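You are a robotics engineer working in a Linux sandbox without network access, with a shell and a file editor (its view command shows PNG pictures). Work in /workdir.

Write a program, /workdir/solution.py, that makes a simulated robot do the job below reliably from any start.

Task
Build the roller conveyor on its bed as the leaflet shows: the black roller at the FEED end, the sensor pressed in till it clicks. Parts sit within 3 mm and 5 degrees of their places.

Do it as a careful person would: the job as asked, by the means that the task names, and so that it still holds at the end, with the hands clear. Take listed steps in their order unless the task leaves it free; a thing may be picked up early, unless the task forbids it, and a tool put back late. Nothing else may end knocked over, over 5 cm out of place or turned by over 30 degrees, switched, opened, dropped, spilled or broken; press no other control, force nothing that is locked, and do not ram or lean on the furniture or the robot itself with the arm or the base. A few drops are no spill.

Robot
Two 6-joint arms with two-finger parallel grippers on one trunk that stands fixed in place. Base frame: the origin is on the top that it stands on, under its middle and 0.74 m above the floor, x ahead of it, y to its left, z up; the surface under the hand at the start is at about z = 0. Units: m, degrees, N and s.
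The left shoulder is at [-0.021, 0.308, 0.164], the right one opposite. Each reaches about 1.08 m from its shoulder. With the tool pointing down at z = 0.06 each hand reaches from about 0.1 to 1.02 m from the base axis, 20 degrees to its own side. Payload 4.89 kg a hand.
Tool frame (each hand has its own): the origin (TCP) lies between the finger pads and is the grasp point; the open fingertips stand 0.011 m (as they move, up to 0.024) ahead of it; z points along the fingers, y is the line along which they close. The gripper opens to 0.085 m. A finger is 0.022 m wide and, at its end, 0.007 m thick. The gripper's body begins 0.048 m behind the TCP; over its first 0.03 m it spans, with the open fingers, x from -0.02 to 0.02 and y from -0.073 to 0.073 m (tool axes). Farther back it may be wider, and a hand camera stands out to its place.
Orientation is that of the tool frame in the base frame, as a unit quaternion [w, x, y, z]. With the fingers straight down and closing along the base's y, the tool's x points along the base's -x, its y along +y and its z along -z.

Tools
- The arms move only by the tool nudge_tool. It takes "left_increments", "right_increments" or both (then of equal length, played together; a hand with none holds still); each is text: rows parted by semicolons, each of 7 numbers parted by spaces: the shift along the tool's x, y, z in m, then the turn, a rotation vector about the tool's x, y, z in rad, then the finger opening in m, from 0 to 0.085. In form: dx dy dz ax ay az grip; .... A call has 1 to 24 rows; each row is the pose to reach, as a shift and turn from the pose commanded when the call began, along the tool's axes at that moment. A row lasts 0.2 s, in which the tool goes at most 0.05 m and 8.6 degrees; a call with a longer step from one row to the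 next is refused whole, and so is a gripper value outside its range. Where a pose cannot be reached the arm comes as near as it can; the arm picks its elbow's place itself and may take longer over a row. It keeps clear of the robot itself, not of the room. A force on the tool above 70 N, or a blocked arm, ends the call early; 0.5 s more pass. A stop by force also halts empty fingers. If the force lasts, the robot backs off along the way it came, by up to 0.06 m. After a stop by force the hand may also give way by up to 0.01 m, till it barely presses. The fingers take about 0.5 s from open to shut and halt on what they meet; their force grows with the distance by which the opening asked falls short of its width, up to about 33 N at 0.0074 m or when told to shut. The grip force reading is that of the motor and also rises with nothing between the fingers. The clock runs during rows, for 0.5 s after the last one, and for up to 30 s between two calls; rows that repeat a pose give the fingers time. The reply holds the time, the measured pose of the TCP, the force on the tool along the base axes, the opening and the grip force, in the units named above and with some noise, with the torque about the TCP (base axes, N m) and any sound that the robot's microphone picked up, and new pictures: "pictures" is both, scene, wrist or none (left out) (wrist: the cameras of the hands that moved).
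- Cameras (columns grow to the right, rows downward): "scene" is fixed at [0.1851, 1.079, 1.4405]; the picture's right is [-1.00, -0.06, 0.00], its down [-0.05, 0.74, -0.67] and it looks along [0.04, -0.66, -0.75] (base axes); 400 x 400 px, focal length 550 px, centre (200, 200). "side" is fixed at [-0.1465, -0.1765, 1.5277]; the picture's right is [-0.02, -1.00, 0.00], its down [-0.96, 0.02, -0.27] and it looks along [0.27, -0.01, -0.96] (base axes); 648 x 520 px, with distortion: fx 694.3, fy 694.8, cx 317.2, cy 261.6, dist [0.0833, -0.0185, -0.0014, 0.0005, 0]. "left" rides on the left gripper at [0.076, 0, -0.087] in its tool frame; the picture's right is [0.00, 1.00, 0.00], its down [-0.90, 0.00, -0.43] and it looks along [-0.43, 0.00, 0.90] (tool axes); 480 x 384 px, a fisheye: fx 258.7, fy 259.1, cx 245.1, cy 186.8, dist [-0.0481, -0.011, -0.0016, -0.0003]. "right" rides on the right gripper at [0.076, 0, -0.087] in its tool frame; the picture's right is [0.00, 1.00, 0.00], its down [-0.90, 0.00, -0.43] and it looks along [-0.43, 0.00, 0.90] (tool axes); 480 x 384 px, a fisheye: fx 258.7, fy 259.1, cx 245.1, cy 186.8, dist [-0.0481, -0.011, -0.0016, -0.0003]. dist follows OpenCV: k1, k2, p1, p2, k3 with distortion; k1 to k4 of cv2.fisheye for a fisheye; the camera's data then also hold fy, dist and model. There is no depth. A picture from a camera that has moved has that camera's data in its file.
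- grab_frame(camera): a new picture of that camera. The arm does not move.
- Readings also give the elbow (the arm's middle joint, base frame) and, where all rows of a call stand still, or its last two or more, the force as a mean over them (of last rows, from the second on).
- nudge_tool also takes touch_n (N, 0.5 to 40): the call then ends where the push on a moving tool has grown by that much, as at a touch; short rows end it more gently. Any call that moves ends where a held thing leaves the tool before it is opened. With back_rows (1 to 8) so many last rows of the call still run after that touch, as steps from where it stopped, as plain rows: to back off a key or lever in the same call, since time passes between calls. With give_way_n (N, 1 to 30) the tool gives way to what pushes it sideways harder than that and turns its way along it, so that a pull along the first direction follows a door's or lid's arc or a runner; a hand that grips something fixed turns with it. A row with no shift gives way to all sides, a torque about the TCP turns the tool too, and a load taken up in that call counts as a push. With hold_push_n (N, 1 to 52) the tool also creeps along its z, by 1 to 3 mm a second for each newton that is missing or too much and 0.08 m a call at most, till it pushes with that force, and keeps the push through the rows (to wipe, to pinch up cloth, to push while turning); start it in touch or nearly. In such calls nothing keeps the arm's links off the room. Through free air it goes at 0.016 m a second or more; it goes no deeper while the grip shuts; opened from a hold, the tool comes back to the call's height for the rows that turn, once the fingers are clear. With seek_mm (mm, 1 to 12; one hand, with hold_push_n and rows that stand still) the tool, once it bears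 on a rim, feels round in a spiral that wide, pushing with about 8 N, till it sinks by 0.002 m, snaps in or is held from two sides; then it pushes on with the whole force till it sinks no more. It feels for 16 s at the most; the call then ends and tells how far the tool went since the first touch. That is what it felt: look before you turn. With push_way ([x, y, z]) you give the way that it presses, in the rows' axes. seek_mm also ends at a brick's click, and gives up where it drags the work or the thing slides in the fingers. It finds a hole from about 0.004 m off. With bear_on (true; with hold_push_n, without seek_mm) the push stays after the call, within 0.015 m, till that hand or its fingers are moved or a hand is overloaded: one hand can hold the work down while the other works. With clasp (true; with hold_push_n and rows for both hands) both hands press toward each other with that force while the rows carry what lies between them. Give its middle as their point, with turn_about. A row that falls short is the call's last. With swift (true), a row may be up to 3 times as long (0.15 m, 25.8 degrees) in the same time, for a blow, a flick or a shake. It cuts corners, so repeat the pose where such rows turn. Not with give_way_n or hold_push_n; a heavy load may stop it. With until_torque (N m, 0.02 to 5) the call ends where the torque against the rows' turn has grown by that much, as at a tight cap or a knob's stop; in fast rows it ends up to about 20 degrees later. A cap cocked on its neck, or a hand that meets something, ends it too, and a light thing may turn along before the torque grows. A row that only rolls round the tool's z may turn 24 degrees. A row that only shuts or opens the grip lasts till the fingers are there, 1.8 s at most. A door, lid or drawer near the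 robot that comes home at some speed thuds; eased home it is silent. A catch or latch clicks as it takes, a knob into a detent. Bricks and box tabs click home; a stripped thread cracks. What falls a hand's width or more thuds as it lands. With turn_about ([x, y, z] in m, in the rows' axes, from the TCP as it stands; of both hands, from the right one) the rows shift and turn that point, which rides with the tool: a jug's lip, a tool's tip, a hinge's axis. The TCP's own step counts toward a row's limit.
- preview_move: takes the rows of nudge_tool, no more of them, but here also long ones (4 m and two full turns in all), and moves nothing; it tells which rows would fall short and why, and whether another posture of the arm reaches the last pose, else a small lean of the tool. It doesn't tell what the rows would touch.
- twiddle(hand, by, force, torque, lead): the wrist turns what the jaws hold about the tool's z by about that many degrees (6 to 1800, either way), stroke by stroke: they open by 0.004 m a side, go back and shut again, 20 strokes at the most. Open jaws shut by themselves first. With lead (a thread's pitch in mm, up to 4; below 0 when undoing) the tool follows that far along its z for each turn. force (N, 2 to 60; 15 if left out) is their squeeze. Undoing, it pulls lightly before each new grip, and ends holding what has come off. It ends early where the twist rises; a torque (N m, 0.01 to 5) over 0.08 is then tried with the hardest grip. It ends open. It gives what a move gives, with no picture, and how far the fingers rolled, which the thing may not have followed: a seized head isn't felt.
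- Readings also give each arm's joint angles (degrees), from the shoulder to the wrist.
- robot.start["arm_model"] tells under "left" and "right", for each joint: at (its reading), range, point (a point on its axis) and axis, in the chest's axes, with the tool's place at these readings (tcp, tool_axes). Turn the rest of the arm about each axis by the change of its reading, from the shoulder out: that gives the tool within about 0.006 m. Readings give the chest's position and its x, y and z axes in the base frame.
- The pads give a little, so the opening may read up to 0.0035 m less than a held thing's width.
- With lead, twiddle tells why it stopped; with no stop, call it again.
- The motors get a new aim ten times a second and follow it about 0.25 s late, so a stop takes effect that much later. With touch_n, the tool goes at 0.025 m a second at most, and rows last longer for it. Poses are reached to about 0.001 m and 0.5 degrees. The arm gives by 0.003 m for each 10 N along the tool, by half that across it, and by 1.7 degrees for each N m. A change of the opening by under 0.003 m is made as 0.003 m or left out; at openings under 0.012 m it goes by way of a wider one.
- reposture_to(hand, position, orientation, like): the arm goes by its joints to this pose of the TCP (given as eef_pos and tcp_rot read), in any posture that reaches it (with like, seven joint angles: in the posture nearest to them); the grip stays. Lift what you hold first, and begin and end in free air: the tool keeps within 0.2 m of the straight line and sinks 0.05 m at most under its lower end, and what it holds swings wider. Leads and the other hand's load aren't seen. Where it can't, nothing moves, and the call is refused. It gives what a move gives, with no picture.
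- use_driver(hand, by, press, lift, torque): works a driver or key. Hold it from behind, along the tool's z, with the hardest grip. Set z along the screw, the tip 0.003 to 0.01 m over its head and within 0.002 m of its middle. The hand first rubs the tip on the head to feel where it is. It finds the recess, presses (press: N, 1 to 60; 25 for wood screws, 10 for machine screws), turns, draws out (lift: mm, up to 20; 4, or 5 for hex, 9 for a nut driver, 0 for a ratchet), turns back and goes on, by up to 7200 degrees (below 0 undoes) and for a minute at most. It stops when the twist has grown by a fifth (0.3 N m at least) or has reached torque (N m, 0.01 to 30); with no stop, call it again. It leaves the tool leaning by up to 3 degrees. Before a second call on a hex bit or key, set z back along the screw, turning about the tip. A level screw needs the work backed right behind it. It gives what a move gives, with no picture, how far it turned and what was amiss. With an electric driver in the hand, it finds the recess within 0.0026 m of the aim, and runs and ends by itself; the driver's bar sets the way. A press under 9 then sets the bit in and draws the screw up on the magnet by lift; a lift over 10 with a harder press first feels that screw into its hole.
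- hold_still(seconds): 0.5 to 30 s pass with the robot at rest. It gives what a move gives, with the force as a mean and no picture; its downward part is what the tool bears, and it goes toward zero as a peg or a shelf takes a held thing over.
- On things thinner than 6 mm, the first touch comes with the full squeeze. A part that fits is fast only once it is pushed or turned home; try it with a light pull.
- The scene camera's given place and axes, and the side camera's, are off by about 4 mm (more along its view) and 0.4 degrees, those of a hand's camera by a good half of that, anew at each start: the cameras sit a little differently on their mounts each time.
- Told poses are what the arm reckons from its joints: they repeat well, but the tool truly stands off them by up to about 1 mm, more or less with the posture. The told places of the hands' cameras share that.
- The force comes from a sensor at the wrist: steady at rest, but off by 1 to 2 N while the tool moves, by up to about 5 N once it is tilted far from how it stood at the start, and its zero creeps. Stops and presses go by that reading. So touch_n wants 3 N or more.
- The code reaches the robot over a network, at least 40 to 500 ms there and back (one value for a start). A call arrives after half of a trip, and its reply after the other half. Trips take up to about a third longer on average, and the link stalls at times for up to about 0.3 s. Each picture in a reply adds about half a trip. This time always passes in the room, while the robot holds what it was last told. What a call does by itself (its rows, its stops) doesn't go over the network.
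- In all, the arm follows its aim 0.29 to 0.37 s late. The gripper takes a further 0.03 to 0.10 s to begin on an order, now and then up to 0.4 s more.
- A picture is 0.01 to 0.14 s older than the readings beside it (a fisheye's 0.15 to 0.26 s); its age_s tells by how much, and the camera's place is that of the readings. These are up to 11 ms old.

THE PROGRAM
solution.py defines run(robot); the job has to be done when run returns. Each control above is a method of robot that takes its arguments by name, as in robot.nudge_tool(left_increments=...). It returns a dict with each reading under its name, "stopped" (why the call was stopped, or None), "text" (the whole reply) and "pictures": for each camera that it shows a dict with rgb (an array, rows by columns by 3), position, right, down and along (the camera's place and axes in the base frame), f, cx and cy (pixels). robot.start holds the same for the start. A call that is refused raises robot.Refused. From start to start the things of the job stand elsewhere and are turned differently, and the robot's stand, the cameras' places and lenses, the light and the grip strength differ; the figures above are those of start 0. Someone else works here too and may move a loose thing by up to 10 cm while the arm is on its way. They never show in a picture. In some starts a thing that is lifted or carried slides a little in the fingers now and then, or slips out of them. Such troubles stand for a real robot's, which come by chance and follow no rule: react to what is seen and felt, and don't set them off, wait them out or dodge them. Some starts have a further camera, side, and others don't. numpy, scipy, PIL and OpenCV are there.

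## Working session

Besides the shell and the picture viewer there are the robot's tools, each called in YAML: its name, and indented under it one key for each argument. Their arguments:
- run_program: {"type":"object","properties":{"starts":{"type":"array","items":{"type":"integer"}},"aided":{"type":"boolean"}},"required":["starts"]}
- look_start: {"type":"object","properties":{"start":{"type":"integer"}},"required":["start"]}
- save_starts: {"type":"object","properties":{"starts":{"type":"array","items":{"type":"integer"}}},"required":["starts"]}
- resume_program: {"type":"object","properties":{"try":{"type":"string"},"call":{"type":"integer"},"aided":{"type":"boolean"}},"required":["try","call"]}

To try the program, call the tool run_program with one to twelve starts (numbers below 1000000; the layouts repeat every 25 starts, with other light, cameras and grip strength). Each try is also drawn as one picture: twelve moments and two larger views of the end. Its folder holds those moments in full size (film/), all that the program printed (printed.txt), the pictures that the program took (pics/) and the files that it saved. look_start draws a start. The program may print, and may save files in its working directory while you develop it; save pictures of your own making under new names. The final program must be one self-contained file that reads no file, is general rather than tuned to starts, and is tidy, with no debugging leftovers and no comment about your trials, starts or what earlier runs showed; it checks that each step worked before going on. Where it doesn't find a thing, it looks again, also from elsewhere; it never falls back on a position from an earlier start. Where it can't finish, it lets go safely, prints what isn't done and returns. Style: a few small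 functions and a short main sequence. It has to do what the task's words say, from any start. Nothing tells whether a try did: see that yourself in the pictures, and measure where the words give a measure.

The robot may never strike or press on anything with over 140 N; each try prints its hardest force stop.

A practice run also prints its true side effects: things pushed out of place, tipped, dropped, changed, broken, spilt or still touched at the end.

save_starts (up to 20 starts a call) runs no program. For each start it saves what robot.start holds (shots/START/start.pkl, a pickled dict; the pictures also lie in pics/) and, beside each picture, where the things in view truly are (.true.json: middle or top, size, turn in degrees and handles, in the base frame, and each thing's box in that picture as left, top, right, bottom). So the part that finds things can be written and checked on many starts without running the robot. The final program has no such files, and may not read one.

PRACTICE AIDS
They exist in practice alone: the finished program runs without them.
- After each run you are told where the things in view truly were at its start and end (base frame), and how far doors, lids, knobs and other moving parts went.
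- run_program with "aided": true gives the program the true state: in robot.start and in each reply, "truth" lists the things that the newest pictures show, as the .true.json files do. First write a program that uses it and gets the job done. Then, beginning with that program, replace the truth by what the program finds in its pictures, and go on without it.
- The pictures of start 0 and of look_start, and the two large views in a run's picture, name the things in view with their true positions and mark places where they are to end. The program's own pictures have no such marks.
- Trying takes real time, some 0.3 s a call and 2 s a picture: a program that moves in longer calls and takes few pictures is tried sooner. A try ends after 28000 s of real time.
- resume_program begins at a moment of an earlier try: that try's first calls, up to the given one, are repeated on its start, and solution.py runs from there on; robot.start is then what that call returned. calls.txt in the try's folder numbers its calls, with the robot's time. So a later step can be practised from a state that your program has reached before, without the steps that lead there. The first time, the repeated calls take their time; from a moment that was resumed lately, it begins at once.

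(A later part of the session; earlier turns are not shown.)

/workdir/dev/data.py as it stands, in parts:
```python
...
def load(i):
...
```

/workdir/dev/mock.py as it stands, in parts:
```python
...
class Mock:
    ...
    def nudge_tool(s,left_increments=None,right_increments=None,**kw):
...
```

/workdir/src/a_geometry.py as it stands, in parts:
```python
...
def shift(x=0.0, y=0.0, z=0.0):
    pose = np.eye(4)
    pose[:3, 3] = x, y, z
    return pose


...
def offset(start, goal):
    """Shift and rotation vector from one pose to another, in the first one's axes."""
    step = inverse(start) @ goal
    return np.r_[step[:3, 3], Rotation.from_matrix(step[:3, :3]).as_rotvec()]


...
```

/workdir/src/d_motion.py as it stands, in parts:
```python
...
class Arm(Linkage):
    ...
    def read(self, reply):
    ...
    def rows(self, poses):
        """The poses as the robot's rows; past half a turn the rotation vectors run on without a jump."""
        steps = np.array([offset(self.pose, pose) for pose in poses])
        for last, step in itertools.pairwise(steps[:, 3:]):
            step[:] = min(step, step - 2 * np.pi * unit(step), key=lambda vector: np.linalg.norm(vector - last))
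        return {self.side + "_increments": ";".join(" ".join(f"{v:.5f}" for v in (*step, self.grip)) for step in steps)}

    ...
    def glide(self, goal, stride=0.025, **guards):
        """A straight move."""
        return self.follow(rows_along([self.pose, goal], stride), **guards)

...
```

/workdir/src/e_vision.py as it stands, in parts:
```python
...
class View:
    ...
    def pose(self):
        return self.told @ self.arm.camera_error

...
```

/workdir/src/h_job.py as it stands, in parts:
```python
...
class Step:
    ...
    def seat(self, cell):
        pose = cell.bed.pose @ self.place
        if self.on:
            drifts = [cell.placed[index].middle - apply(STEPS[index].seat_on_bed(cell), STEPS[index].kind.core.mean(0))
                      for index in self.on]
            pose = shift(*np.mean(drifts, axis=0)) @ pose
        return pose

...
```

```bash
cd /workdir; cat src/h_job.py dev/rec.py dev/replay.py dev/data.py dev/t6.py dev/mock.py dev/truth.py
```

```text
from g_plan import *


# ---------------------------------------------------------------- picking and seating

def confirmed(thing, view, screens):
    """Whether a view shows the thing where it is thought to be."""
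    support = refit(thing, [view], screens, spread=[1e-5] * 6, reaches=(2,)).support
    share = colour_share(thing, [view], screens)
    log(f"    confirm {thing.kind.name} support {support:.2f} share {share:.2f}")  # dev
    return support > 0.35 and share > thing.kind.least_share


def look_again(cell, part):
    """Looks for a part round where it was; it is struck off the list if it is gone."""
    cell.loose.remove(part)
    x, y, z = part.middle
    views = cell.look_at(np.array([x, y, 0.02]), distance=0.25)
    found = find(part.kind, 1, views, (x - 0.27, x + 0.27, y - 0.27, y + 0.27), cell.things())
    cell.loose += found
    raise Setback(f"the {part.kind.name} was not where it had been seen")


def inspect(cell, part):
    """Measures a small part from close by; a sensor's pose gets its z axis toward the red dot."""
    views = cell.look_at(part.middle)
    screens = cell.things(but=part)
    turns = (0, 90) if part.kind is SENSOR else (0,)
    fits = [refit(Thing(part.kind, shift(*part.middle) @ turn("z", yaw) @ shift(*-part.middle) @ part.pose), views, screens,
                  spread=(0.005, 0.005, 0.003, 0.04, 0.04, 0.3), reaches=(10, 8, 6, 4, 3, 2, 1.5, 1.5)) for yaw in turns]
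    best = max(fits, key=lambda fit: fit.support)
    log("    inspect", show(part.pose, best.pose), [round(float(f.support), 2) for f in fits], np.round(best.middle, 4))  # dev
    if not views or not all([confirmed(best, view, screens) for view in views]):
        look_again(cell, part)
    part.pose, part.views = best.pose, views
    if part.kind is SENSOR:
        find_dot(cell, part)


def redness(pose, view):
    """How red the middle of the sensor's top face looks, or None where the view does not show it."""
    points = apply(pose, [(x, y, 0.015) for x in (-0.002, 0, 0.002) for y in (-0.002, 0, 0.002)])
    pixels = view.pixels(points)
    if unit(view.pose[:3, 3] - points[4]) @ pose[:3, 2] < 0.3 or sample(view.clear, pixels).min() < 1:
        return None
    return sample(view.shows("red"), pixels).mean()


def find_dot(cell, sensor):
    for end in turn("x", 0), turn("x", 180):
        pose = sensor.pose @ end
        views = sensor.views + cell.look_at(sensor.middle, 1, facing=unit(pose[:3, 2] + 1.2 * UP))
        red = [redness(pose, view) for view in views]
        log("    dot", red)  # dev
        if max(value or 0 for value in red) > 0.4:
            sensor.pose = pose
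            return
    raise Setback("the sensor's red dot is not in sight")


def measure_load(arm, view, screens=Solids()):
    """Fits the part in the fingers to a view from the same hand."""
    load, pads = arm.load, shift(z=0.012)
    rest = inverse(pads) @ load.pose
    state, load.support = fit_edges(
        load.kind, [view], lambda state, view: inverse(view.pose) @ arm.pose @ pads @ twist(state) @ rest,
        (0.003, 0.0005, 0.002, 0.01, 0.05, 0.015), screens, reaches=(10, 8, 6, 4, 3, 2, 1.5, 1.5))
    log("    in hand", show(np.eye(4), twist(state)), f"support {load.support:.2f}")  # dev
    load.pose = pads @ twist(state) @ rest


def pick(cell, part, transfer):
    arm = transfer.arm
    view = cell.snap(arm)
    screens = cell.things(but=part)
    seen = refit(part, [view, *part.views[:3]], screens, spread=(0.003, 0.003, 0.002, 0.03, 0.03, 0.04))
    log("    hover", show(part.pose, seen.pose), f"support {seen.support:.2f}")  # dev
    if not confirmed(seen, view, screens):
        look_again(cell, part)
    part.pose = seen.pose
    grasp = part.pose @ transfer.grasp
    arm.glide(grasp @ shift(z=-0.03))
    stopped = arm.glide(grasp, stride=0.005, touch_n=6)
    log("    down", stopped, show(grasp, arm.pose), arm.force)  # dev
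    if stopped and offset(arm.pose, grasp)[2] > 0.003:
        arm.glide(grasp @ shift(z=-STANDOFF))
        raise Setback(f"the fingers met something beside the {part.kind.name}")
    arm.set_grip(0)
    log("    grip", arm.opening, show(grasp, arm.pose), arm.force)  # dev
    if not transfer.width - 0.0045 < arm.opening < transfer.width + 0.002:
        arm.set_grip(transfer.opening)
        arm.glide(grasp @ shift(z=-STANDOFF))
        look_again(cell, part)
    cell.loose.remove(part)
    arm.load = Thing(part.kind, inverse(transfer.grasp))
    stopped = arm.glide(shift(z=part.kind.entry + HEADROOM + 0.006) @ grasp, stride=0.008)
    log("    lifted", stopped, arm.opening, arm.force)  # dev
    measure_load(arm, cell.snap(arm))


def seat_part(cell, step, transfer):
    arm, kind = transfer.arm, step.kind
    hover = shift(z=kind.entry + HEADROOM)
    goal = step.seat(cell) @ transfer.twin @ inverse(arm.load.pose)
    if not cell.go(arm, hover @ goal, then=[goal]):
        raise Setback(f"there is no way to the {kind.name}'s seat")
    view = cell.snap(arm)
    measure_load(arm, view)
    for support in step.supports(cell):
        screens = cell.things(but=support) + arm.load.solids.at(arm.pose)
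        seen = refit(support, [view], screens, spread=(0.0015, 0.0015, 0.0008, 0.004, 0.004, 0.005), reaches=(4, 3, 2, 1.5))
        log("    support", support.kind.name, show(support.pose, seen.pose), f"{seen.support:.2f}")  # dev
        if seen.support > 0.4:
            support.pose = seen.pose
    goal = step.seat(cell) @ transfer.twin @ inverse(arm.load.pose)
    arm.glide(shift(z=kind.entry + 0.004) @ goal)
    stopped = arm.glide(shift(z=-0.0015) @ goal, stride=0.002, touch_n=6)
    log("    lowered", bool(stopped), np.round((arm.pose[:3, 3] - goal[:3, 3]) * 1000, 1), arm.force, arm.torque)  # dev
    if kind is SENSOR:
        stopped = arm.glide(shift(z=-0.008) @ goal, stride=0.001, touch_n=25)
        log("    pressed", stopped, np.round((arm.pose[:3, 3] - goal[:3, 3]) * 1000, 1), arm.force, arm.text)  # dev
    arm.set_grip(transfer.release)
    arm.load = None
    arm.glide(arm.pose @ shift(z=-STANDOFF), stride=0.015)
    part = Thing(kind, step.seat(cell) @ transfer.twin)
    seen = refit(part, [cell.snap(arm)], cell.things(), spread=(0.0015, 0.0015, 0.001, 0.01, 0.01, 0.01))
    log("    placed", show(part.pose, seen.pose), f"support {seen.support:.2f}")  # dev
    cell.placed.append(seen)


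@dataclass
class Step:
    """A part and its seat: a place on the bed, or on parts that earlier steps set."""
    kind: Kind
    place: np.ndarray
    on: tuple = ()

    def supports(self, cell):
        return [cell.placed[index] for index in self.on] or [cell.bed]

    def seat(self, cell):
        pose = cell.bed.pose @ self.place
        if self.on:
            drifts = [cell.placed[index].middle - apply(STEPS[index].seat_on_bed(cell), STEPS[index].kind.core.mean(0))
                      for index in self.on]
            pose = shift(*np.mean(drifts, axis=0)) @ pose
        return pose

    def seat_on_bed(self, cell):
        return cell.bed.pose @ self.place


STEPS = ([Step(FRAME, shift(0, y, 0.012)) for y in (0.04, -0.04)]
         + [Step(BLACK_ROLLER if x == NOTCHES[0] else SILVER_ROLLER, shift(x * MM, 0, 0.051) @ turn("z", 90), (0, 1))
            for x in NOTCHES]
         + [Step(RAIL, shift(0, y, 0.062), (index,)) for index, y in enumerate((0.04, -0.04))]
         + [Step(END_STOP, shift(0.145, 0, 0.012)), Step(ARCH, shift(0.04, 0, 0.012)),
            Step(SENSOR, shift(0.04, 0, 0.135), (11,))])


def install(cell, step):
    parts = [part for part in cell.loose if part.kind is step.kind]
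    if not parts:
        raise Setback(f"no {step.kind.name} is in sight")
    part = parts[0]
    if step.kind in (BLACK_ROLLER, SILVER_ROLLER, SENSOR):
        inspect(cell, part)
    for transfer in itertools.islice(transfers(cell, part, step.seat(cell)), 8):
        arm, grasp = transfer.arm, part.pose @ transfer.grasp
        log(f"  {arm.side} lean {lean(grasp):.0f}/{lean(step.seat(cell) @ transfer.twin @ transfer.grasp):.0f}",  # dev
            transfer.opening, transfer.release, transfer.park, np.round(transfer.grasp[:3, 3], 3))  # dev
        cell.park(arm.other, transfer.park)
        arm.set_grip(transfer.opening)
        if cell.go(arm, grasp @ shift(z=-STANDOFF), then=[grasp]):
            pick(cell, part, transfer)
            seat_part(cell, step, transfer)
            return
    raise Setback(f"no grasp takes the {step.kind.name} to its seat")


def run(robot):
    cell = Cell(robot)
    cell.explore()
    log([(t.kind.name, np.round(t.middle, 3).tolist(), round(float(t.support), 2)) for t in cell.loose])  # dev
    for step in STEPS:
        for _ in range(3):
            log(step.kind.name)  # dev
            try:
                install(cell, step)
                break
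            except Setback as setback:
                print(setback)
                if any(arm.load for arm in cell.arms):
                    return
        else:
            return
    for arm in cell.arms:
        cell.park(arm)
import pickle,time
class Recorder:
    """Wraps the robot, keeps every call and reply for offline replay."""
    def __init__(s,robot):
        s.robot=robot; s.start=robot.start; s.Refused=robot.Refused; s.calls=[]
    def __getattr__(s,name):
        f=getattr(s.robot,name)
        def call(**kw):
            try: r=f(**kw)
            except s.Refused as e:
                s.calls.append((name,kw,str(e))); raise
            s.calls.append((name,kw,r)); return r
        return call
    def save(s): pickle.dump((s.start,s.calls),open('rec.pkl','wb'))
class Replay:
    class Refused(Exception): pass
    def __init__(s,path): s.start,s.calls=pickle.load(open(path,'rb')); s.k=0
    def __getattr__(s,name):
        def call(**kw):
            if s.k>=len(s.calls): raise SystemExit('replay over')
            n,k,r=s.calls[s.k]; s.k+=1
            if n!=name: raise SystemExit(f'replay diverged at {s.k}: {n} vs {name}')
            if isinstance(r,str): raise s.Refused(r)
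            return r
        return call
"""replay.py RUN [p] [o=first:last]  -- replays a run; o dumps overlays of the fits on the newest view of each"""
import sys; sys.path[:0]=['/workdir/dev','/workdir/src']
from rec import Replay
import h_job,e_vision,f_cell,cProfile,pstats,pickle
from e_vision import *
from view import tile
fits=[]
orig=e_vision.fit_edges
def fe(kind,views,in_camera,spread,screens=Solids(),**kw):
    x,s=orig(kind,views,in_camera,spread,screens,**kw)
    if max(spread)>1e-4 and views: fits.append((R.k,kind,[(v,in_camera(x,v),screens) for v in views],s))
    return x,s
for m in (h_job,e_vision,f_cell): m.fit_edges=fe
def overlay(kind,v,M,screens,label,size=480):
    P,_=visible_edges(kind,v,M,screens); px=v.project(apply(M,P))
    if not len(px): px=np.array([[240,190.]])
    lo,hi=px.min(0),px.max(0); c=(lo+hi)/2; z=size/max((hi-lo).max()+30,90)
    A=np.array([[-z,0,size/2+z*c[0]],[0,-z,size/2+z*c[1]]])
    im=cv2.warpAffine(np.uint8(np.clip(v.image/v.arm.white*170,0,255)),A,(size,size),flags=cv2.INTER_CUBIC)
    for u,w in px@A[:,:2].T+A[:,2]: cv2.circle(im,(int(round(u)),int(round(w))),1,(0,255,0),-1)
    cv2.putText(im,label,(4,16),0,0.5,(255,255,255),1); return im
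R=Replay(f'/workdir/runs/{sys.argv[1]}/rec.pkl')
pr=cProfile.Profile(); pr.enable()
try: h_job.run(R)
except SystemExit as e: print(e)
pr.disable()
for a in sys.argv[2:]:
    if a=='p': pstats.Stats(pr).sort_stats('cumtime').print_stats(22)
    if a.startswith('o='):
        lo,hi=map(int,a[2:].split(':'))
        pat=[x[2:] for x in sys.argv if x.startswith("k=")]; ims=[overlay(k,*vs[0],f"{n} {k.name} {s:.2f}") for n,k,vs,s in fits if lo<=n<=hi and (not pat or any(p in k.name for p in pat)) and ("hand" not in sys.argv or np.linalg.norm(apply(vs[0][1],k.core.mean(0)))<0.14)]
        print(len(ims),'overlays'); tile(ims[:12],4,'/workdir/dev/v.png')
if 'save' in sys.argv:
    for a in {v.arm for f in fits for v,_,_ in f[2]}: a.robot=None; a.load=None
    pickle.dump([(n,k.name,vs,s) for n,k,vs,s in fits],open(f'/workdir/runs/{sys.argv[1]}/fits.pkl','wb'))
import sys,pickle; sys.path[:0]=['/workdir/dev','/workdir/src']
from e_vision import *
STARTS=(0,1,3,6,8,14,15,16,17,21)
class R:
    def __init__(s,start): s.start=start
def load(i):
    d=pickle.load(open(f'/workdir/runs/009_start{i}/survey.pkl','rb'))
    A={s:Arm(R(d['start']),s) for s in('left','right')}; A['left'].other=A['right']; A['right'].other=A['left']
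    for a in A.values(): a.white=np.float32([150,150,150])
    V=[]
    for s in d['shots']:
        for h in A: A[h].pose,A[h].opening=s['poses'][h]
        v=View(s['pic'],A[s['side']],(A['left'].body()+A['right'].body()+MAST).grown(0.002)); v.tag=s['tag']; v.rgb=s['pic']['rgb']; V.append(v)
    T=[]
    for s in d['shots']:
        for t in s['truth']:
            if not any(o['name']==t['name'] and np.allclose(o['centre'],t['centre'],atol=0.004) for o in T): T.append(t)
    return A,V,T
def true_pose(t):
    """kind and pose for a truth record (tilt ignored unless lying)"""
    c=shift(*t['centre'])@turn('z',t['yaw']); n=t['name']
    if n=='conveyor bed': return BED,c@shift(z=-0.012)
    if n=='side frame': return FRAME,c@shift(z=-0.031)
    if n=='guide rail': return RAIL,c@shift(z=-0.008)
    if n=='drive roller': return BLACK_ROLLER,c@turn('z',90)
    if n=='roller': return SILVER_ROLLER,c@turn('z',90)
    if n=='end stop': return END_STOP,c@shift(z=-0.036)
    if n=='sensor arch': return ARCH,c@shift(z=-0.058)
    if n=='counting sensor': return SENSOR,c@turn('y',90)
    return None,c
def draw(view,items,scale=2):
    im=cv2.resize(view.rgb,None,fx=scale,fy=scale,interpolation=cv2.INTER_CUBIC)
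    im=(im*(0.6+0.4*cv2.resize(view.clear,None,fx=scale,fy=scale))[...,None]).astype(np.uint8)
    for kind,pose in items:
        M=inverse(view.pose)@pose
        P,_=visible_edges(kind,view,M,Solids())
        for u,v in (view.project(apply(M,P))+0.5)*scale-0.5:
            if 0<=u<im.shape[1]-1 and 0<=v<im.shape[0]-1: im[int(round(v)),int(round(u))]=(0,255,0)
    return np.ascontiguousarray(im[::-1,::-1])
def calibrate(arm,views,bed):
    views=[v for v in views if v.arm is arm]
    x,sup=fit_edges(BED,views,lambda x,v:inverse(v.told@twist(x[6:]))@bed@twist(x[:6]),[.01,.01,.0007,.002,.002,.05]+[.003]*3+[.005]*3,reaches=(8,6,4,3,2,1.5,1.5,1.5))
    arm.camera_error=twist(x[6:]); return bed@twist(x[:6]),x,sup
def prep(i):
    A,V,T=load(i)
    bed=true_pose([t for t in T if t['name']=='conveyor bed'][0])[1]
    for a in A.values():
        calibrate(a,V,bed)
        P=apply(bed,np.c_[np.linspace(-.06,.06,30),np.zeros(30),np.full(30,.012)])
        a.white=np.median([np.median(sample(v.image,v.pixels(P)),0) for v in V if v.arm is a and sample(v.clear,v.pixels(P)).mean()>0.9],0)
    return A,V,T,bed
def err(th,T):
    best=(9,0)
    for t in T:
        k,p=true_pose(t)
        if t['name']=='leaflet': k,p=LEAFLET,shift(*t['centre'][:2])@turn('z',t['yaw'])@shift(0,-0.096)
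        if k is th.kind:
            c=(k.core.min(0)+k.core.max(0))/2 if k not in(BED,LEAFLET) else np.zeros(3)
            d=np.linalg.norm(apply(th.pose,c)-apply(p,c))
            ax=1 if k in(ARCH,END_STOP) else 2 if k is SENSOR else 0
            a=np.degrees(np.arctan2(*th.pose[1::-1,ax])-np.arctan2(*p[1::-1,ax])); a=(a+90)%180-90
            if d<best[0]: best=(d,a)
    return best[0]*1000,best[1]
# planner on the true layouts
from data import *
from g_plan import *
from truth import truth
from mock import Mock
import os,time; os.chdir('/workdir')
beds={}
for i in [int(a) for a in sys.argv[1:]] or range(25):
    T=truth(i)
    if i in STARTS: T=load(i)[2]
    N={t['name']:t for t in T}
    if 'conveyor bed' not in N or 'leaflet' not in N: print(i,'incomplete',len(T)); continue
    c=Cell(Mock(i)); c.bed=Thing(*true_pose(N['conveyor bed'])); L=N['leaflet']
    c.leaflet=Thing(LEAFLET,shift(*L['centre'][:2])@turn('z',L['yaw'])@shift(0,-0.096))
    for t in T:
        k,p=true_pose(t)
        if t['name']=='sensor arch' and t['tilt']>60: p=shift(*t['centre'])@turn('z',t['yaw'])@turn('y',86)@shift(z=-.058)
        if k and k is not BED: c.loose.append(Thing(k,p))
    B=c.bed.pose; out=[]; t0=time.time()
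    steps=[(FRAME,shift(0,y,.012)) for y in(.04,-.04)]+[(BLACK_ROLLER if x==-100 else SILVER_ROLLER,shift(x*MM,0,.051)@turn('z',90)) for x in NOTCHES]+[(RAIL,shift(0,y,.062)) for y in(.04,-.04)]+[(END_STOP,shift(.145,0,.012)),(ARCH,shift(.04,0,.012)),(SENSOR,shift(.04,0,.135))]
    for k,S in steps:
        P=[t for t in c.loose if t.kind is k]
        if not P: out.append(k.name[:3]+'?')
        else:
            p=P[0]; tr=next(transfers(c,p,B@S),None); c.loose.remove(p)
            out.append(k.name[:3]+(f':{tr.arm.side[0]}{lean(p.pose@tr.grasp):.0f}/{lean(B@S@tr.twin@tr.grasp):.0f}'+(f'p{tr.park}' if tr.park!=0.3 else '') if tr else f':NONE{p.pose[:2,3]}'))
        c.placed.append(Thing(k,B@S))
    print(i,f'{time.time()-t0:.0f}s',*out,flush=True)
import sys,pickle,copy; sys.path[:0]=['/workdir/src']
from a_geometry import *
class Mock:
    class Refused(Exception): pass
    def __init__(s,i):
        s.start=pickle.load(open(f'/workdir/shots/{i}/start.pkl','rb')); s.r={k:v for k,v in s.start.items() if k!='pictures'}; s.P={}; s.calls=0; s.rows=0
        for h in('left','right'):
            w,x,y,z=s.r[h+'_tcp_rot']; M=shift(*s.r[h+'_eef_pos']); M[:3,:3]=Rotation.from_quat([x,y,z,w]).as_matrix(); s.P[h]=M
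    def nudge_tool(s,left_increments=None,right_increments=None,**kw):
        s.calls+=1
        for h,t in(('left',left_increments),('right',right_increments)):
            if t is None: continue
            R=np.array([[float(v) for v in r.split()] for r in t.split(';')]); assert len(R)<=24; s.rows+=len(R)
            prev=np.eye(4)
            for r in R:
                d,a=pose_error(prev,twist(r[:6])); assert d<=0.05 and a<=8.6,(d,a); prev=twist(r[:6])
            M=s.P[h]=s.P[h]@prev; x,y,z,w=Rotation.from_matrix(M[:3,:3]).as_quat()
            s.r.update({h+'_eef_pos':list(M[:3,3]),h+'_tcp_rot':[w,x,y,z],h+'_grip_width':R[-1,6]})
        return dict(s.r,stopped=None,pictures={})
    def preview_move(s,**kw): return {'text':'every row is in reach'}
    def hold_still(s,seconds): return dict(s.r,stopped=None,pictures={})
    def grab_frame(s,camera):
        p=dict(s.start['pictures'][camera]); C=s.P[camera]@shift(0.076, 0, -0.087) @ turn("y", -25.4) @ turn("z", 90)
        p.update(position=C[:3,3],right=C[:3,0],down=C[:3,1],along=C[:3,2]); return {'pictures':{camera:p}}
import json,glob
def truth(i):
    out=[]
    for f in sorted(glob.glob(f'shots/{i}/pics/*.true.json')):
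        for t in json.load(open(f))['things']:
            if not any(o['name']==t['name'] and o['centre']==t['centre'] for o in out): out.append(t)
    return out
if __name__=='__main__':
    names=set()
    for i in range(25):
        for t in truth(i): names.add(t['name'])
    print(names)
    for n in ['sensor arch','counting sensor','end stop','leaflet','frame rack']:
        print(n)
        for i in range(25):
            for t in truth(i):
                if t['name']==n: print(' ',i,*t['centre'],'yaw',t['yaw'],'tilt',t['tilt'],*t['foot_top_z'], {k:v for k,v in t.items() if k not in('name','centre','yaw','tilt','foot_top_z','box','size')} or '')
```

```bash
cd /workdir; ls runs/013_start17 runs/013_start17/film | head -50; cut -c1-220 runs/013_start17/printed.txt | head -150
```

```text
runs/013_start17:
calls.txt
film
film.png
fits.pkl
pics
printed.txt
rec.pkl
solution.py

runs/013_start17/film:
00_0s.png
01_27s.png
02_49s.png
03_92s.png
04_119s.png
05_146s.png
06_181s.png
07_214s.png
08_267s.png
09_333s.png
10_396s.png
11_481s.png
[('side frame', [0.39, -0.297, 0.041], 0.73), ('side frame', [0.443, -0.287, 0.04], 0.7), ('guide rail', [0.15, -0.24, 0.006], 0.88), ('guide rail', [0.29, -0.284, 0.011], 0.85), ('end stop', [0.445, 0.13, 0.044], 0.75),
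side frame
  right lean 0/0 0.032 0.032 0.3 [-0.     0.     0.047]
    hover [0.2, 0.3, 2.7, -0.3, -0.9, 0.2] support 0.78
    confirm side frame support 0.85 share 0.99
    down None [0.1, 0.7, -0.2, -0.0, -0.1, -0.1] [-0.5 -0.3  0.7]
    grip 0.01 [0.1, 0.7, -0.3, -0.0, -0.1, -0.1] [-0.2 -0.3  0.8]
    lifted None 0.01 [-0.3  0.  -1.2]
    in hand [0.7, -0.0, 0.4, -0.0, 0.7, 0.2] support 0.58
    in hand [0.5, 0.1, -0.6, 0.0, -0.3, 0.2] support 0.55
    support bed [-0.1, -0.1, 0.8, -0.0, -0.1, -0.0] 0.80
    lowered True [ 0.1 -1.5 12.1] [-0.5 -3.2 -1. ] [-0.05  0.   -0.04]
    placed [-0.9, -0.0, -0.1, 0.0, -0.2, -0.0] support 0.92
side frame
  right lean 1/0 0.032 0.032 0.3 [-0.     0.     0.047]
    hover [-0.1, 0.4, 3.4, -0.1, 0.4, -0.1] support 0.72
    confirm side frame support 0.79 share 0.99
    down None [-0.3, -0.2, -0.2, -0.1, -0.1, 0.2] [-0.4 -0.5  0.4]
    grip 0.01 [-0.3, -0.2, -0.3, -0.1, -0.1, 0.2] [-0.5 -0.2  0.8]
    lifted None 0.01 [-0.6  0.2 -1.4]
    in hand [0.0, -0.3, 1.1, -0.1, 1.3, -0.1] support 0.71
    in hand [0.6, 0.4, -0.1, 0.1, -0.3, 0.5] support 0.64
    support bed [-0.3, 0.1, -0.3, 0.0, -0.0, 0.0] 0.79
    lowered True [ 0.4 -0.2 10.4] [-0.5 -2.4 -1.5] [-0.09 -0.05 -0.01]
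    placed [-0.9, 0.0, 0.5, 0.0, -0.1, 0.2] support 0.94
black roller
    inspect [0.6, -0.4, -0.4, -0.0, 1.5, -0.5] [0.84] [0.233  0.3872 0.0176]
    confirm black roller support 0.81 share 0.95
    confirm black roller support 0.86 share 0.91
  right lean 1/0 0.0285 0.046 0.3 [-0.     0.     0.019]
    hover [-0.4, -0.5, -0.4, -0.0, -0.8, 0.6] support 0.71
    confirm black roller support 0.58 share 0.95
    down None [0.8, 0.5, -0.8, -0.3, -0.1, 0.0] [-0.6 -0.2  0.4]
    grip 0.024 [0.7, 0.4, -0.9, -0.3, -0.1, 0.0] [-0.6 -0.4  0.8]
    lifted None 0.024 [-0.4  0.2 -0.3]
    in hand [-2.4, 0.3, 1.2, -0.0, 1.3, 0.1] support 0.75
    in hand [0.5, -0.2, 0.6, 0.0, -0.2, -0.3] support 0.79
    support side frame [0.6, 0.9, 0.0, 0.0, 0.1, 0.0] 0.90
    support side frame [1.0, 1.1, -0.1, -0.0, -0.0, 0.1] 0.81
    lowered False [ 0.  0. -1.] [-0.3 -0.6  0.6] [ 0.09 -0.03  0.02]
    placed [1.3, 0.6, -0.8, -0.0, 0.0, 0.1] support 0.87
silver roller
    inspect [0.2, -0.4, -1.2, 0.0, -0.3, -1.3] [0.86] [0.2347 0.3074 0.017 ]
    confirm silver roller support 0.89 share 0.56
    confirm silver roller support 0.81 share 0.51
  left lean 15/0 0.031 0.0285 0.3 [-0.    -0.005  0.019]
    hover [-0.1, 0.5, 1.1, -0.0, -0.7, 0.4] support 0.78
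    confirm silver roller support 0.82 share 0.50
    down None [0.1, 0.2, 0.0, -0.1, -0.2, -0.3] [0.  0.  0.4]
    grip 0.024 [0.0, 0.2, -0.1, -0.1, 0.2, -0.2] [ 0.5 -0.2  0.6]
    lifted None 0.024 [ 0.1  0.3 -0.3]
    in hand [-0.4, 0.4, -0.2, -0.1, 1.0, 0.1] support 0.82
    in hand [0.3, 0.1, 0.9, -0.0, -2.9, -0.1] support 0.74
    support side frame [-1.0, 0.3, 0.0, -0.0, -0.0, 0.1] 0.91
    support side frame [-1.3, 0.0, -0.0, -0.1, 0.0, 0.1] 0.87
    lowered False [-0.1 -0.5  0.1] [-0.8 -0.1  3.3] [ 0.   -0.23 -0.01]
    placed [-1.0, -0.5, 0.3, -0.0, -0.1, 0.2] support 0.91
silver roller
    inspect [-0.1, 0.3, -1.1, 0.0, -0.5, -1.0] [0.85] [0.2315 0.4673 0.0178]
    confirm silver roller support 0.87 share 0.57
    confirm silver roller support 0.86 share 0.31
  left lean 16/15 0.0285 0.0285 0.3 [0.005 0.    0.019]
    hover [-0.0, 0.4, 0.4, 0.0, -0.7, 0.6] support 0.82
    confirm silver roller support 0.77 share 0.49
    down None [-0.1, -0.8, 0.2, -0.0, -0.2, -0.4] [-1.  -0.3  0.5]
    grip 0.024 [-0.1, -0.8, 0.3, -0.0, -0.2, -0.4] [-1.  -0.6  1. ]
    lifted None 0.024 [-0.9 -0.5  0.2]
    in hand [0.6, 0.3, 0.9, -0.1, -0.0, 0.6] support 0.72
    in hand [-0.2, 0.1, -0.3, 0.0, -0.0, -0.3] support 0.85
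    support side frame [-0.3, -0.4, -0.1, 0.0, 0.0, 0.0] 0.88
    support side frame [0.3, -0.4, -0.2, -0.1, 0.0, 0.0] 0.89
    lowered False [ 0.1  0.2 -0.4] [-0.5 -0.4  3.3] [ 0.12 -0.06 -0.01]
    placed [-1.6, 0.7, 0.4, 0.0, 0.0, 0.1] support 0.76
silver roller
    inspect [-0.3, 0.5, -1.2, 0.0, 0.2, -0.1] [0.83] [0.2337 0.3478 0.018 ]
    confirm silver roller support 0.80 share 0.50
    confirm silver roller support 0.86 share 0.43
  right lean 0/0 0.046 0.0285 0.3 [-0.     0.     0.019]
    hover [-0.3, -0.5, -0.6, -0.0, -0.2, -0.1] support 0.68
    confirm silver roller support 0.60 share 0.52
    down None [0.1, 0.5, 0.3, 0.2, 0.1, -0.0] [-0.6 -0.2  0. ]
    grip 0.0236 [0.1, 0.5, 0.3, 0.2, 0.1, -0.0] [-0.9 -0.2  0.3]
    lifted None 0.0236 [-0.7 -0.3 -0.5]
    in hand [-1.3, 0.4, 0.6, -0.1, -1.4, 0.3] support 0.65
    in hand [0.7, -0.3, 0.5, 0.1, -0.5, -0.0] support 0.64
    support side frame [1.0, 0.1, 0.1, 0.0, -0.0, -0.1] 0.81
    support side frame [0.9, 0.1, 0.2, -0.1, -0.0, -0.1] 0.81
    lowered False [ 0.2  0.2 -0.8] [-0.5  0.1  2.7] [-0.01 -0.24  0.01]
    placed [1.1, 0.3, 0.6, 0.0, 0.1, 0.1] support 0.92
silver roller
    inspect [0.2, -0.3, -0.8, 0.0, -1.0, -0.6] [0.77] [0.2323 0.4271 0.0171]
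    confirm silver roller support 0.64 share 0.52
    confirm silver roller support 0.89 share 0.41
  right lean 0/0 0.046 0.0285 0.3 [-0.     0.     0.019]
    hover [-0.3, -0.1, 0.1, -0.0, -0.6, 0.0] support 0.73
    confirm silver roller support 0.67 share 0.53
    down None [-0.2, -0.1, -2.1, 0.3, 0.2, 0.1] [-0.6 -0.3  0.1]
    grip 0.024 [-0.2, -0.1, -2.0, 0.3, 0.2, 0.1] [-0.4 -0.4 -0.4]
    lifted None 0.024 [-0.9 -0.5 -0.8]
    in hand [-0.9, 0.1, 0.7, -0.0, 1.6, 0.2] support 0.77
    in hand [2.4, -0.0, -1.0, 0.0, -1.5, -0.1] support 0.61
    support side frame [0.0, 0.2, 0.2, 0.0, -0.0, -0.0] 0.77
    support side frame [0.0, 0.2, 0.2, -0.0, 0.1, -0.0] 0.79
    lowered True [0.7 0.  1.7] [-0.8 -0.5 -0.2] [ 0.07 -0.12  0.01]
    placed [-0.7, 0.7, 0.8, -0.0, 0.0, -0.1] support 0.91
silver roller
    inspect [0.6, 5.0, -0.3, 0.0, -0.7, -3.2] [0.64] [0.3219 0.5619 0.0118]
    confirm silver roller support 0.67 share 0.54
    confirm silver roller support 0.64 share 0.54
  left lean 0/0 0.046 0.0285 0.3 [-0.    -0.     0.023]
    hover [-0.0, 0.1, -0.6, -0.0, -0.1, 0.3] support 0.65
    confirm silver roller support 0.66 share 0.55
    down None [-0.2, 0.2, 0.1, -0.2, -0.0, -0.1] [-0.5 -0.3  0.4]
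    grip 0.0236 [-0.2, 0.2, 0.1, -0.2, -0.0, -0.1] [-0.4 -0.2  0.6]
    lifted None 0.0236 [ 0.   0.  -0.6]
    in hand [-0.3, 0.2, 0.7, -0.0, -1.1, 0.2] support 0.53
    in hand [0.4, 0.3, -0.2, -0.1, -0.4, 0.3] support 0.78
    support side frame [-1.0, -0.3, 0.3, 0.0, -0.0, 0.1] 0.85
    support side frame [-1.4, -0.2, 0.0, 0.0, 0.0, 0.1] 0.85
    lowered False [-0.1 -0.  -0.1] [-0.6  0.6  2.8] [-0.02 -0.15  0.02]
    placed [-0.9, 0.3, 0.3, -0.0, -0.1, 0.4] support 0.94
guide rail
  right lean 16/15 0.034 0.034 0.3 [0.087 0.    0.033]
    hover [0.4, -0.7, 2.0, 0.7, -1.4, -0.6] support 0.86
    confirm guide rail support 0.79 share 0.98
    down None [-0.2, -0.1, -0.6, 0.1, 0.1, -0.0] [-0.4 -0.5 -0.2]
    grip 0.012 [-0.3, -0.1, -0.7, 0.1, 0.1, -0.1] [-0.3 -0.8 -0.4]
    lifted None 0.012 [-0.2 -0.9 -1.6]
    in hand [0.0, 0.5, -0.4, -0.0, 0.8, -0.2] support 0.85
    in hand [-0.1, 0.0, -0.8, -0.0, 0.6, 0.0] support 0.88
    support side frame [0.0, 0.0, 0.0, 0.0, 0.0, 0.0] 0.00
    lowered True [-0.4 -0.6 11.3] [-0.7 -2.  -1.9] [ 0.15 -0.13  0.03]
    placed [-0.2, -0.2, 0.4, 0.0, -0.1, 0.1] support 0.77
guide rail
no grasp takes the guide rail to its seat
guide rail
no grasp takes the guide rail to its seat
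guide rail
no grasp takes the guide rail to its seat
```

View /workdir/start0/pics/000_side.png

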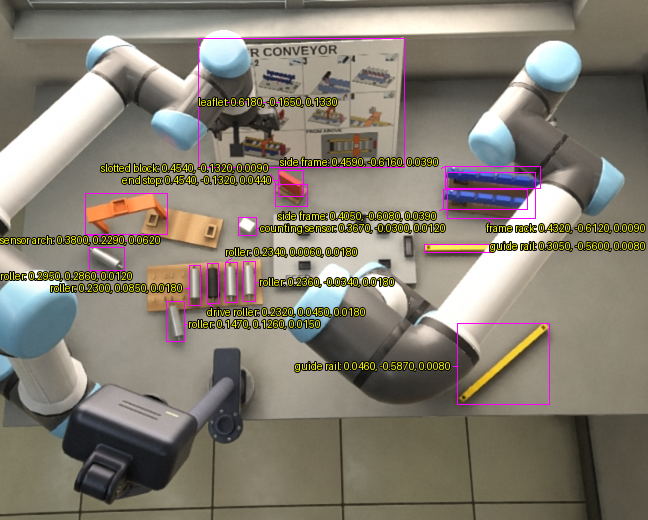

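```bash
cd /workdir; sed -n 55,90p runs/013_start17/calls.txt | cut -c1-200; python3 - <<'E'
import pickle
s,c=pickle.load(open('runs/013_start17/rec.pkl','rb'))
for i,(n,k,r) in enumerate(c):
    if 'touch_n' in k and r['stopped']:
        print(i+1,n,r['stopped'],[x for x in r if x not in s]); print(r['text']); break
print(list(s))
E
```

```text
55 79.8 s grab_frame
56 92.1 s nudge_tool
57 92.2 s preview_move
58 97.2 s nudge_tool
59 101.9 s nudge_tool
60 102.0 s grab_frame
61 103.8 s nudge_tool
62 106.6 s nudge_tool
63 108.5 s nudge_tool
64 110.8 s nudge_tool
65 111.0 s grab_frame
66 111.2 s preview_move
67 115.4 s nudge_tool
68 119.3 s nudge_tool
69 119.4 s grab_frame
70 121.2 s nudge_tool
71 123.1 s nudge_tool
72 124.9 s nudge_tool
73 127.2 s nudge_tool
74 127.3 s grab_frame
75 129.1 s nudge_tool
76 129.2 s preview_move
77 133.2 s nudge_tool
78 136.9 s nudge_tool
79 137.0 s grab_frame
80 138.8 s nudge_tool
81 141.6 s nudge_tool
82 143.3 s nudge_tool
83 145.6 s nudge_tool
84 145.8 s grab_frame
85 146.0 s preview_move
86 150.1 s nudge_tool
87 154.1 s nudge_tool
88 154.2 s grab_frame
89 156.0 s nudge_tool
90 157.9 s nudge_tool
71 nudge_tool stopped in row 6 (right hand): the force on the tool changed by as much as was asked; the commanded pose now lies on the row's line, as far along as the tool got ["right joints allow a turn about the tool's z of", 'stopped in row 6 (right hand)']
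time_s: 123.1
left_eef_pos: [0.4592, 0.4049, 0.4181]
left_tcp_rot: [0.0, -0.151, 0.988, -0.002]
left_ft_force: [0.1, -0.6, -0.8]
left_wrist_torque: [0.08, 0.0, -0.01]
left_grip_width: 0.0852
left_finger_force: 0.1
left_joint angles: [-17.6, -14.5, 0.0, 92.0, 77.5, 89.8, -0.2]
left_elbow: [-0.039, 0.381, 0.5751]
right_eef_pos: [0.3496, 0.0496, 0.0706]
right_tcp_rot: [-0.003, 0.71, -0.705, 0.001]
right_ft_force: [-0.5, -3.2, -1.0]
right_wrist_torque: [-0.05, 0.0, -0.04]
right_grip_width: 0.01
right_finger_force: 40.8
right_joint angles: [44.3, 18.7, 0.0, 111.8, 130.7, 90.1, -46.1]
right_elbow: [0.1518, -0.32, 0.5671]
right joints allow a turn about the tool's z of: [220.0, -120.0]
chest position: [-0.0, 0.0, 0.164]
chest axes: [[1.0, 0.0, 0.0], [0.0, 1.0, 0.0], [0.0, 0.0, 1.0]]
stopped in row 6 (right hand): the force on the tool changed by as much as was asked; the commanded pose now lies on the row's line, as far along as the tool got
['stopped', 'text', 'time_s', 'left_eef_pos', 'left_tcp_rot', 'left_ft_force', 'left_wrist_torque', 'left_grip_width', 'left_finger_force', 'left_joint angles', 'left_elbow', 'right_eef_pos', 'right_tcp_rot', 'right_ft_force', 'right_wrist_torque', 'right_grip_width', 'right_finger_force', 'right_joint angles', 'right_elbow', 'chest position', 'chest axes', 'pictures', 'arm_model']
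```

```bash
cd /workdir; cp solution.py dev/wrapper.py; cat > solution.py <<'E'
import sys; sys.path[:0]=['/workdir/dev','/workdir/src']
from d_motion import *
class A(Arm):
    def __init__(s,robot,side):
        s.robot,s.side,s.grip,s.load=robot,side,0.0,None; s.read(robot.start)
def run(robot):
    a=A(robot,'right'); top=a.pose.copy(); seat=shift(z=-0.016)@top
    def rep(tag,st): log(tag,(st or '')[:150],np.round((a.pose[:3,3]-seat[:3,3])*1000,1),np.round(np.degrees(offset(seat,a.pose)[3:]),1),a.force,a.opening)
    def up():
        a.glide(shift(z=top[2,3]-a.pose[2,3])@a.pose,stride=0.006)
    for d in [(0,0),(0,-2.5),(0,-4),(2,-1.5),(3.5,-1.5),(0,1)]:
        o=shift(d[0]*MM,d[1]*MM)
        for m in ('t15','seek','give'):
            a.glide(o@top)
            if m=='t15':
                st=a.glide(shift(z=-0.002)@o@seat,stride=0.002,touch_n=15)
            elif m=='give':
                st=a.glide(shift(z=-0.002)@o@seat,stride=0.002,touch_n=12,give_way_n=2)
            else:
                st=a.glide(shift(z=-0.002)@o@seat,stride=0.002,touch_n=5); rep('   touch',st and 'y')
                r=robot.nudge_tool(**a.rows([a.pose]*3),hold_push_n=10,seek_mm=4,push_way=list(-UP@a.pose[:3,:3])); a.read(r); st=r['text'].split('\n')[-1]
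            rep(f'{d} {m}',st if m=='seek' else st and st[28:70])
            up()
E
```

```text
(no output)
```

resume_program:
  try: "013_start17"
  call: 70

```text
start 17: the program ran to its end; ended at 255 s after 60 calls; force stops 0; side effects: line frame1 is still touched; picture: runs/014_start17/film.png
truly, at the start (base frame, m): side frame middle [0.39, -0.297, 0.039], turned -79.0 degrees; guide rail middle [0.151, -0.238, 0.008], turned 137.0 degrees; side frame middle [0.442, -0.287, 0.039], turned -79.0 degrees; guide rail middle [0.292, -0.283, 0.008], turned -100.0 degrees; drive roller middle [0.233, 0.387, 0.018], turned -89.0 degrees; roller middle [0.234, 0.347, 0.018], turned -89.0 degrees; roller middle [0.234, 0.307, 0.018], turned -89.0 degrees; roller middle [0.323, 0.561, 0.012], turned -45.0 degrees; roller middle [0.232, 0.467, 0.018], turned -89.0 degrees; roller middle [0.232, 0.427, 0.018], turned -89.0 degrees; sensor arch middle [0.584, 0.365, 0.058], turned 82.0 degrees; end stop middle [0.445, 0.13, 0.044], turned 2.0 degrees; counting sensor middle [0.471, 0.274, 0.012], turned 134.0 degrees; leaflet middle [0.604, 0.024, 0.133], turned -91.0 degrees; frame rack middle [0.416, -0.292, 0.009], turned -79.0 degrees; slotted block middle [0.445, 0.13, 0.009], turned 2.0 degrees
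truly, at the end (base frame, m): side frame middle [0.35, 0.051, 0.057], turned 91.0 degrees; guide rail middle [0.151, -0.238, 0.008], turned 137.0 degrees; side frame middle [0.442, -0.287, 0.039], turned -79.0 degrees; guide rail middle [0.292, -0.283, 0.008], turned -100.0 degrees; drive roller middle [0.233, 0.387, 0.018], turned -89.0 degrees; roller middle [0.234, 0.347, 0.018], turned -89.0 degrees; roller middle [0.234, 0.307, 0.018], turned -89.0 degrees; roller middle [0.323, 0.561, 0.012], turned -45.0 degrees; roller middle [0.232, 0.467, 0.018], turned -89.0 degrees; roller middle [0.232, 0.427, 0.018], turned -89.0 degrees; sensor arch middle [0.584, 0.365, 0.058], turned 82.0 degrees; end stop middle [0.445, 0.13, 0.044], turned 2.0 degrees; counting sensor middle [0.471, 0.274, 0.012], turned 134.0 degrees; conveyor bed middle [0.31, 0.05, 0.012], turned -90.0 degrees; slotted block middle [0.445, 0.13, 0.009], turned 2.0 degrees; leaflet middle [0.604, 0.024, 0.133], turned -91.0 degrees
n, or is held from two sides; the commanded pose is now the measured one [ 0.5 -0.8  1.9] [-0.3  0.5  0.6] [-0.6 -0.5  0.7] 0.01
(0, 0) give ): the force on the tool changed by as muc [ 0.4 -0.6 11.1] [-0.1  0.6  0.4] [-0.5 -0.8  0.7] 0.01
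(0, -2.5) t15  [ 0.1 -1.3  2. ] [-0.2  0.3  0.4] [-2.2  3.5  9.7] 0.01
   touch y [ 0.1 -2.4 11.8] [-0.   0.3 -0.1] [-0.9  0.5  0.2] 0.01
(0, -2.5) seek stopped in row 3 (right hand): it sank and bears again, or is held from two sides; the commanded pose is now the measured one [-0.9 -1.5  1.9] [1.4 0.4 0.6] [ 0.6  0.5 -0.2] 0.01
(0, -2.5) give  [-0.3 -1.6  2. ] [-0.2  0.2  0.6] [2.1 0.5 0.5] 0.01
(0, -4) t15 ): the force on the tool changed by as muc [ 0.5 -2.8 12.1] [0.1 0.1 0.1] [-0.5  2.9  0.6] 0.01
   touch y [-0.1 -3.4 12.6] [0.2 0.  0.1] [-0.9  1.3 -0.1] 0.01
(0, -4) seek stopped in row 3 (right hand): it sank and bears again, or is held from two sides; the commanded pose is now the measured one [ 0.3 -1.6  2. ] [-0.4  0.1  0.9] [-0.6  0.1  1.1] 0.01
(0, -4) give ): the force on the tool changed by as muc [ 0.2 -2.4 11.6] [-0.1  0.1  0.1] [-0.7  1.2  0.3] 0.01
(2, -1.5) t15  [ 0.8 -1.5  1.9] [-0.2 -0.1  0.6] [-5.  -1.6  9. ] 0.01
   touch y [ 1.9 -1.4 12.8] [ 0.  -0.   0.1] [-0.8 -0.2  0.1] 0.01
(2, -1.5) seek stopped in row 3 (right hand): it sank and bears again, or is held from two sides; the commanded pose is now the measured one [ 0.1 -1.4  1.8] [ 0.  -0.3  0.6] [-0.5 -0.3  1.4] 0.01
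(2, -1.5) give  [ 1.  -1.7  1.7] [-0.8 -0.3  0.6] [-0.2  2.1  0.7] 0.01
(3.5, -1.5) t15 ): the force on the tool changed by as muc [ 2.8 -1.5 12.9] [0.1 0.2 0.1] [-1.3 -0.2  0.9] 0.01
   touch y [ 3.3 -1.2 13.2] [0.1 0.1 0.1] [-1.5 -0.4  0.4] 0.01
(3.5, -1.5) seek stopped in row 3 (right hand): it sank and bears again, or is held from two sides; the commanded pose is now the measured one [ 0.3 -1.2  1.8] [-0.1 -0.2  0.8] [-0.5 -0.3  0.1] 0.01
(3.5, -1.5) give ): the force on the tool changed by as muc [ 2.7 -1.  12.6] [-0.2  0.6 -0.4] [-0.8  0.2  0.7] 0.01
(0, 1) t15 ): the force on the tool changed by as muc [ 0.3  0.2 11.9] [-0.1 -0.2  0.1] [-0.5 -1.4  0.5] 0.01
   touch y [ 0.6  1.1 13.3] [-0.2 -0.2  0.1] [-0.4  0.  -0.9] 0.01
(0, 1) seek stopped in row 3 (right hand): it sank and bears again, or is held from two sides; the commanded pose is now the measured one [ 0.  -1.7  1.9] [ 0.1 -0.1  0.6] [-0.2 -0.5  1.5] 0.01
(0, 1) give ): the force on the tool changed by as muc [ 0.3 -0.1 11.6] [ 0.1 -0.1  0.1] [-1.1 -1.8  0. ] 0.01
```

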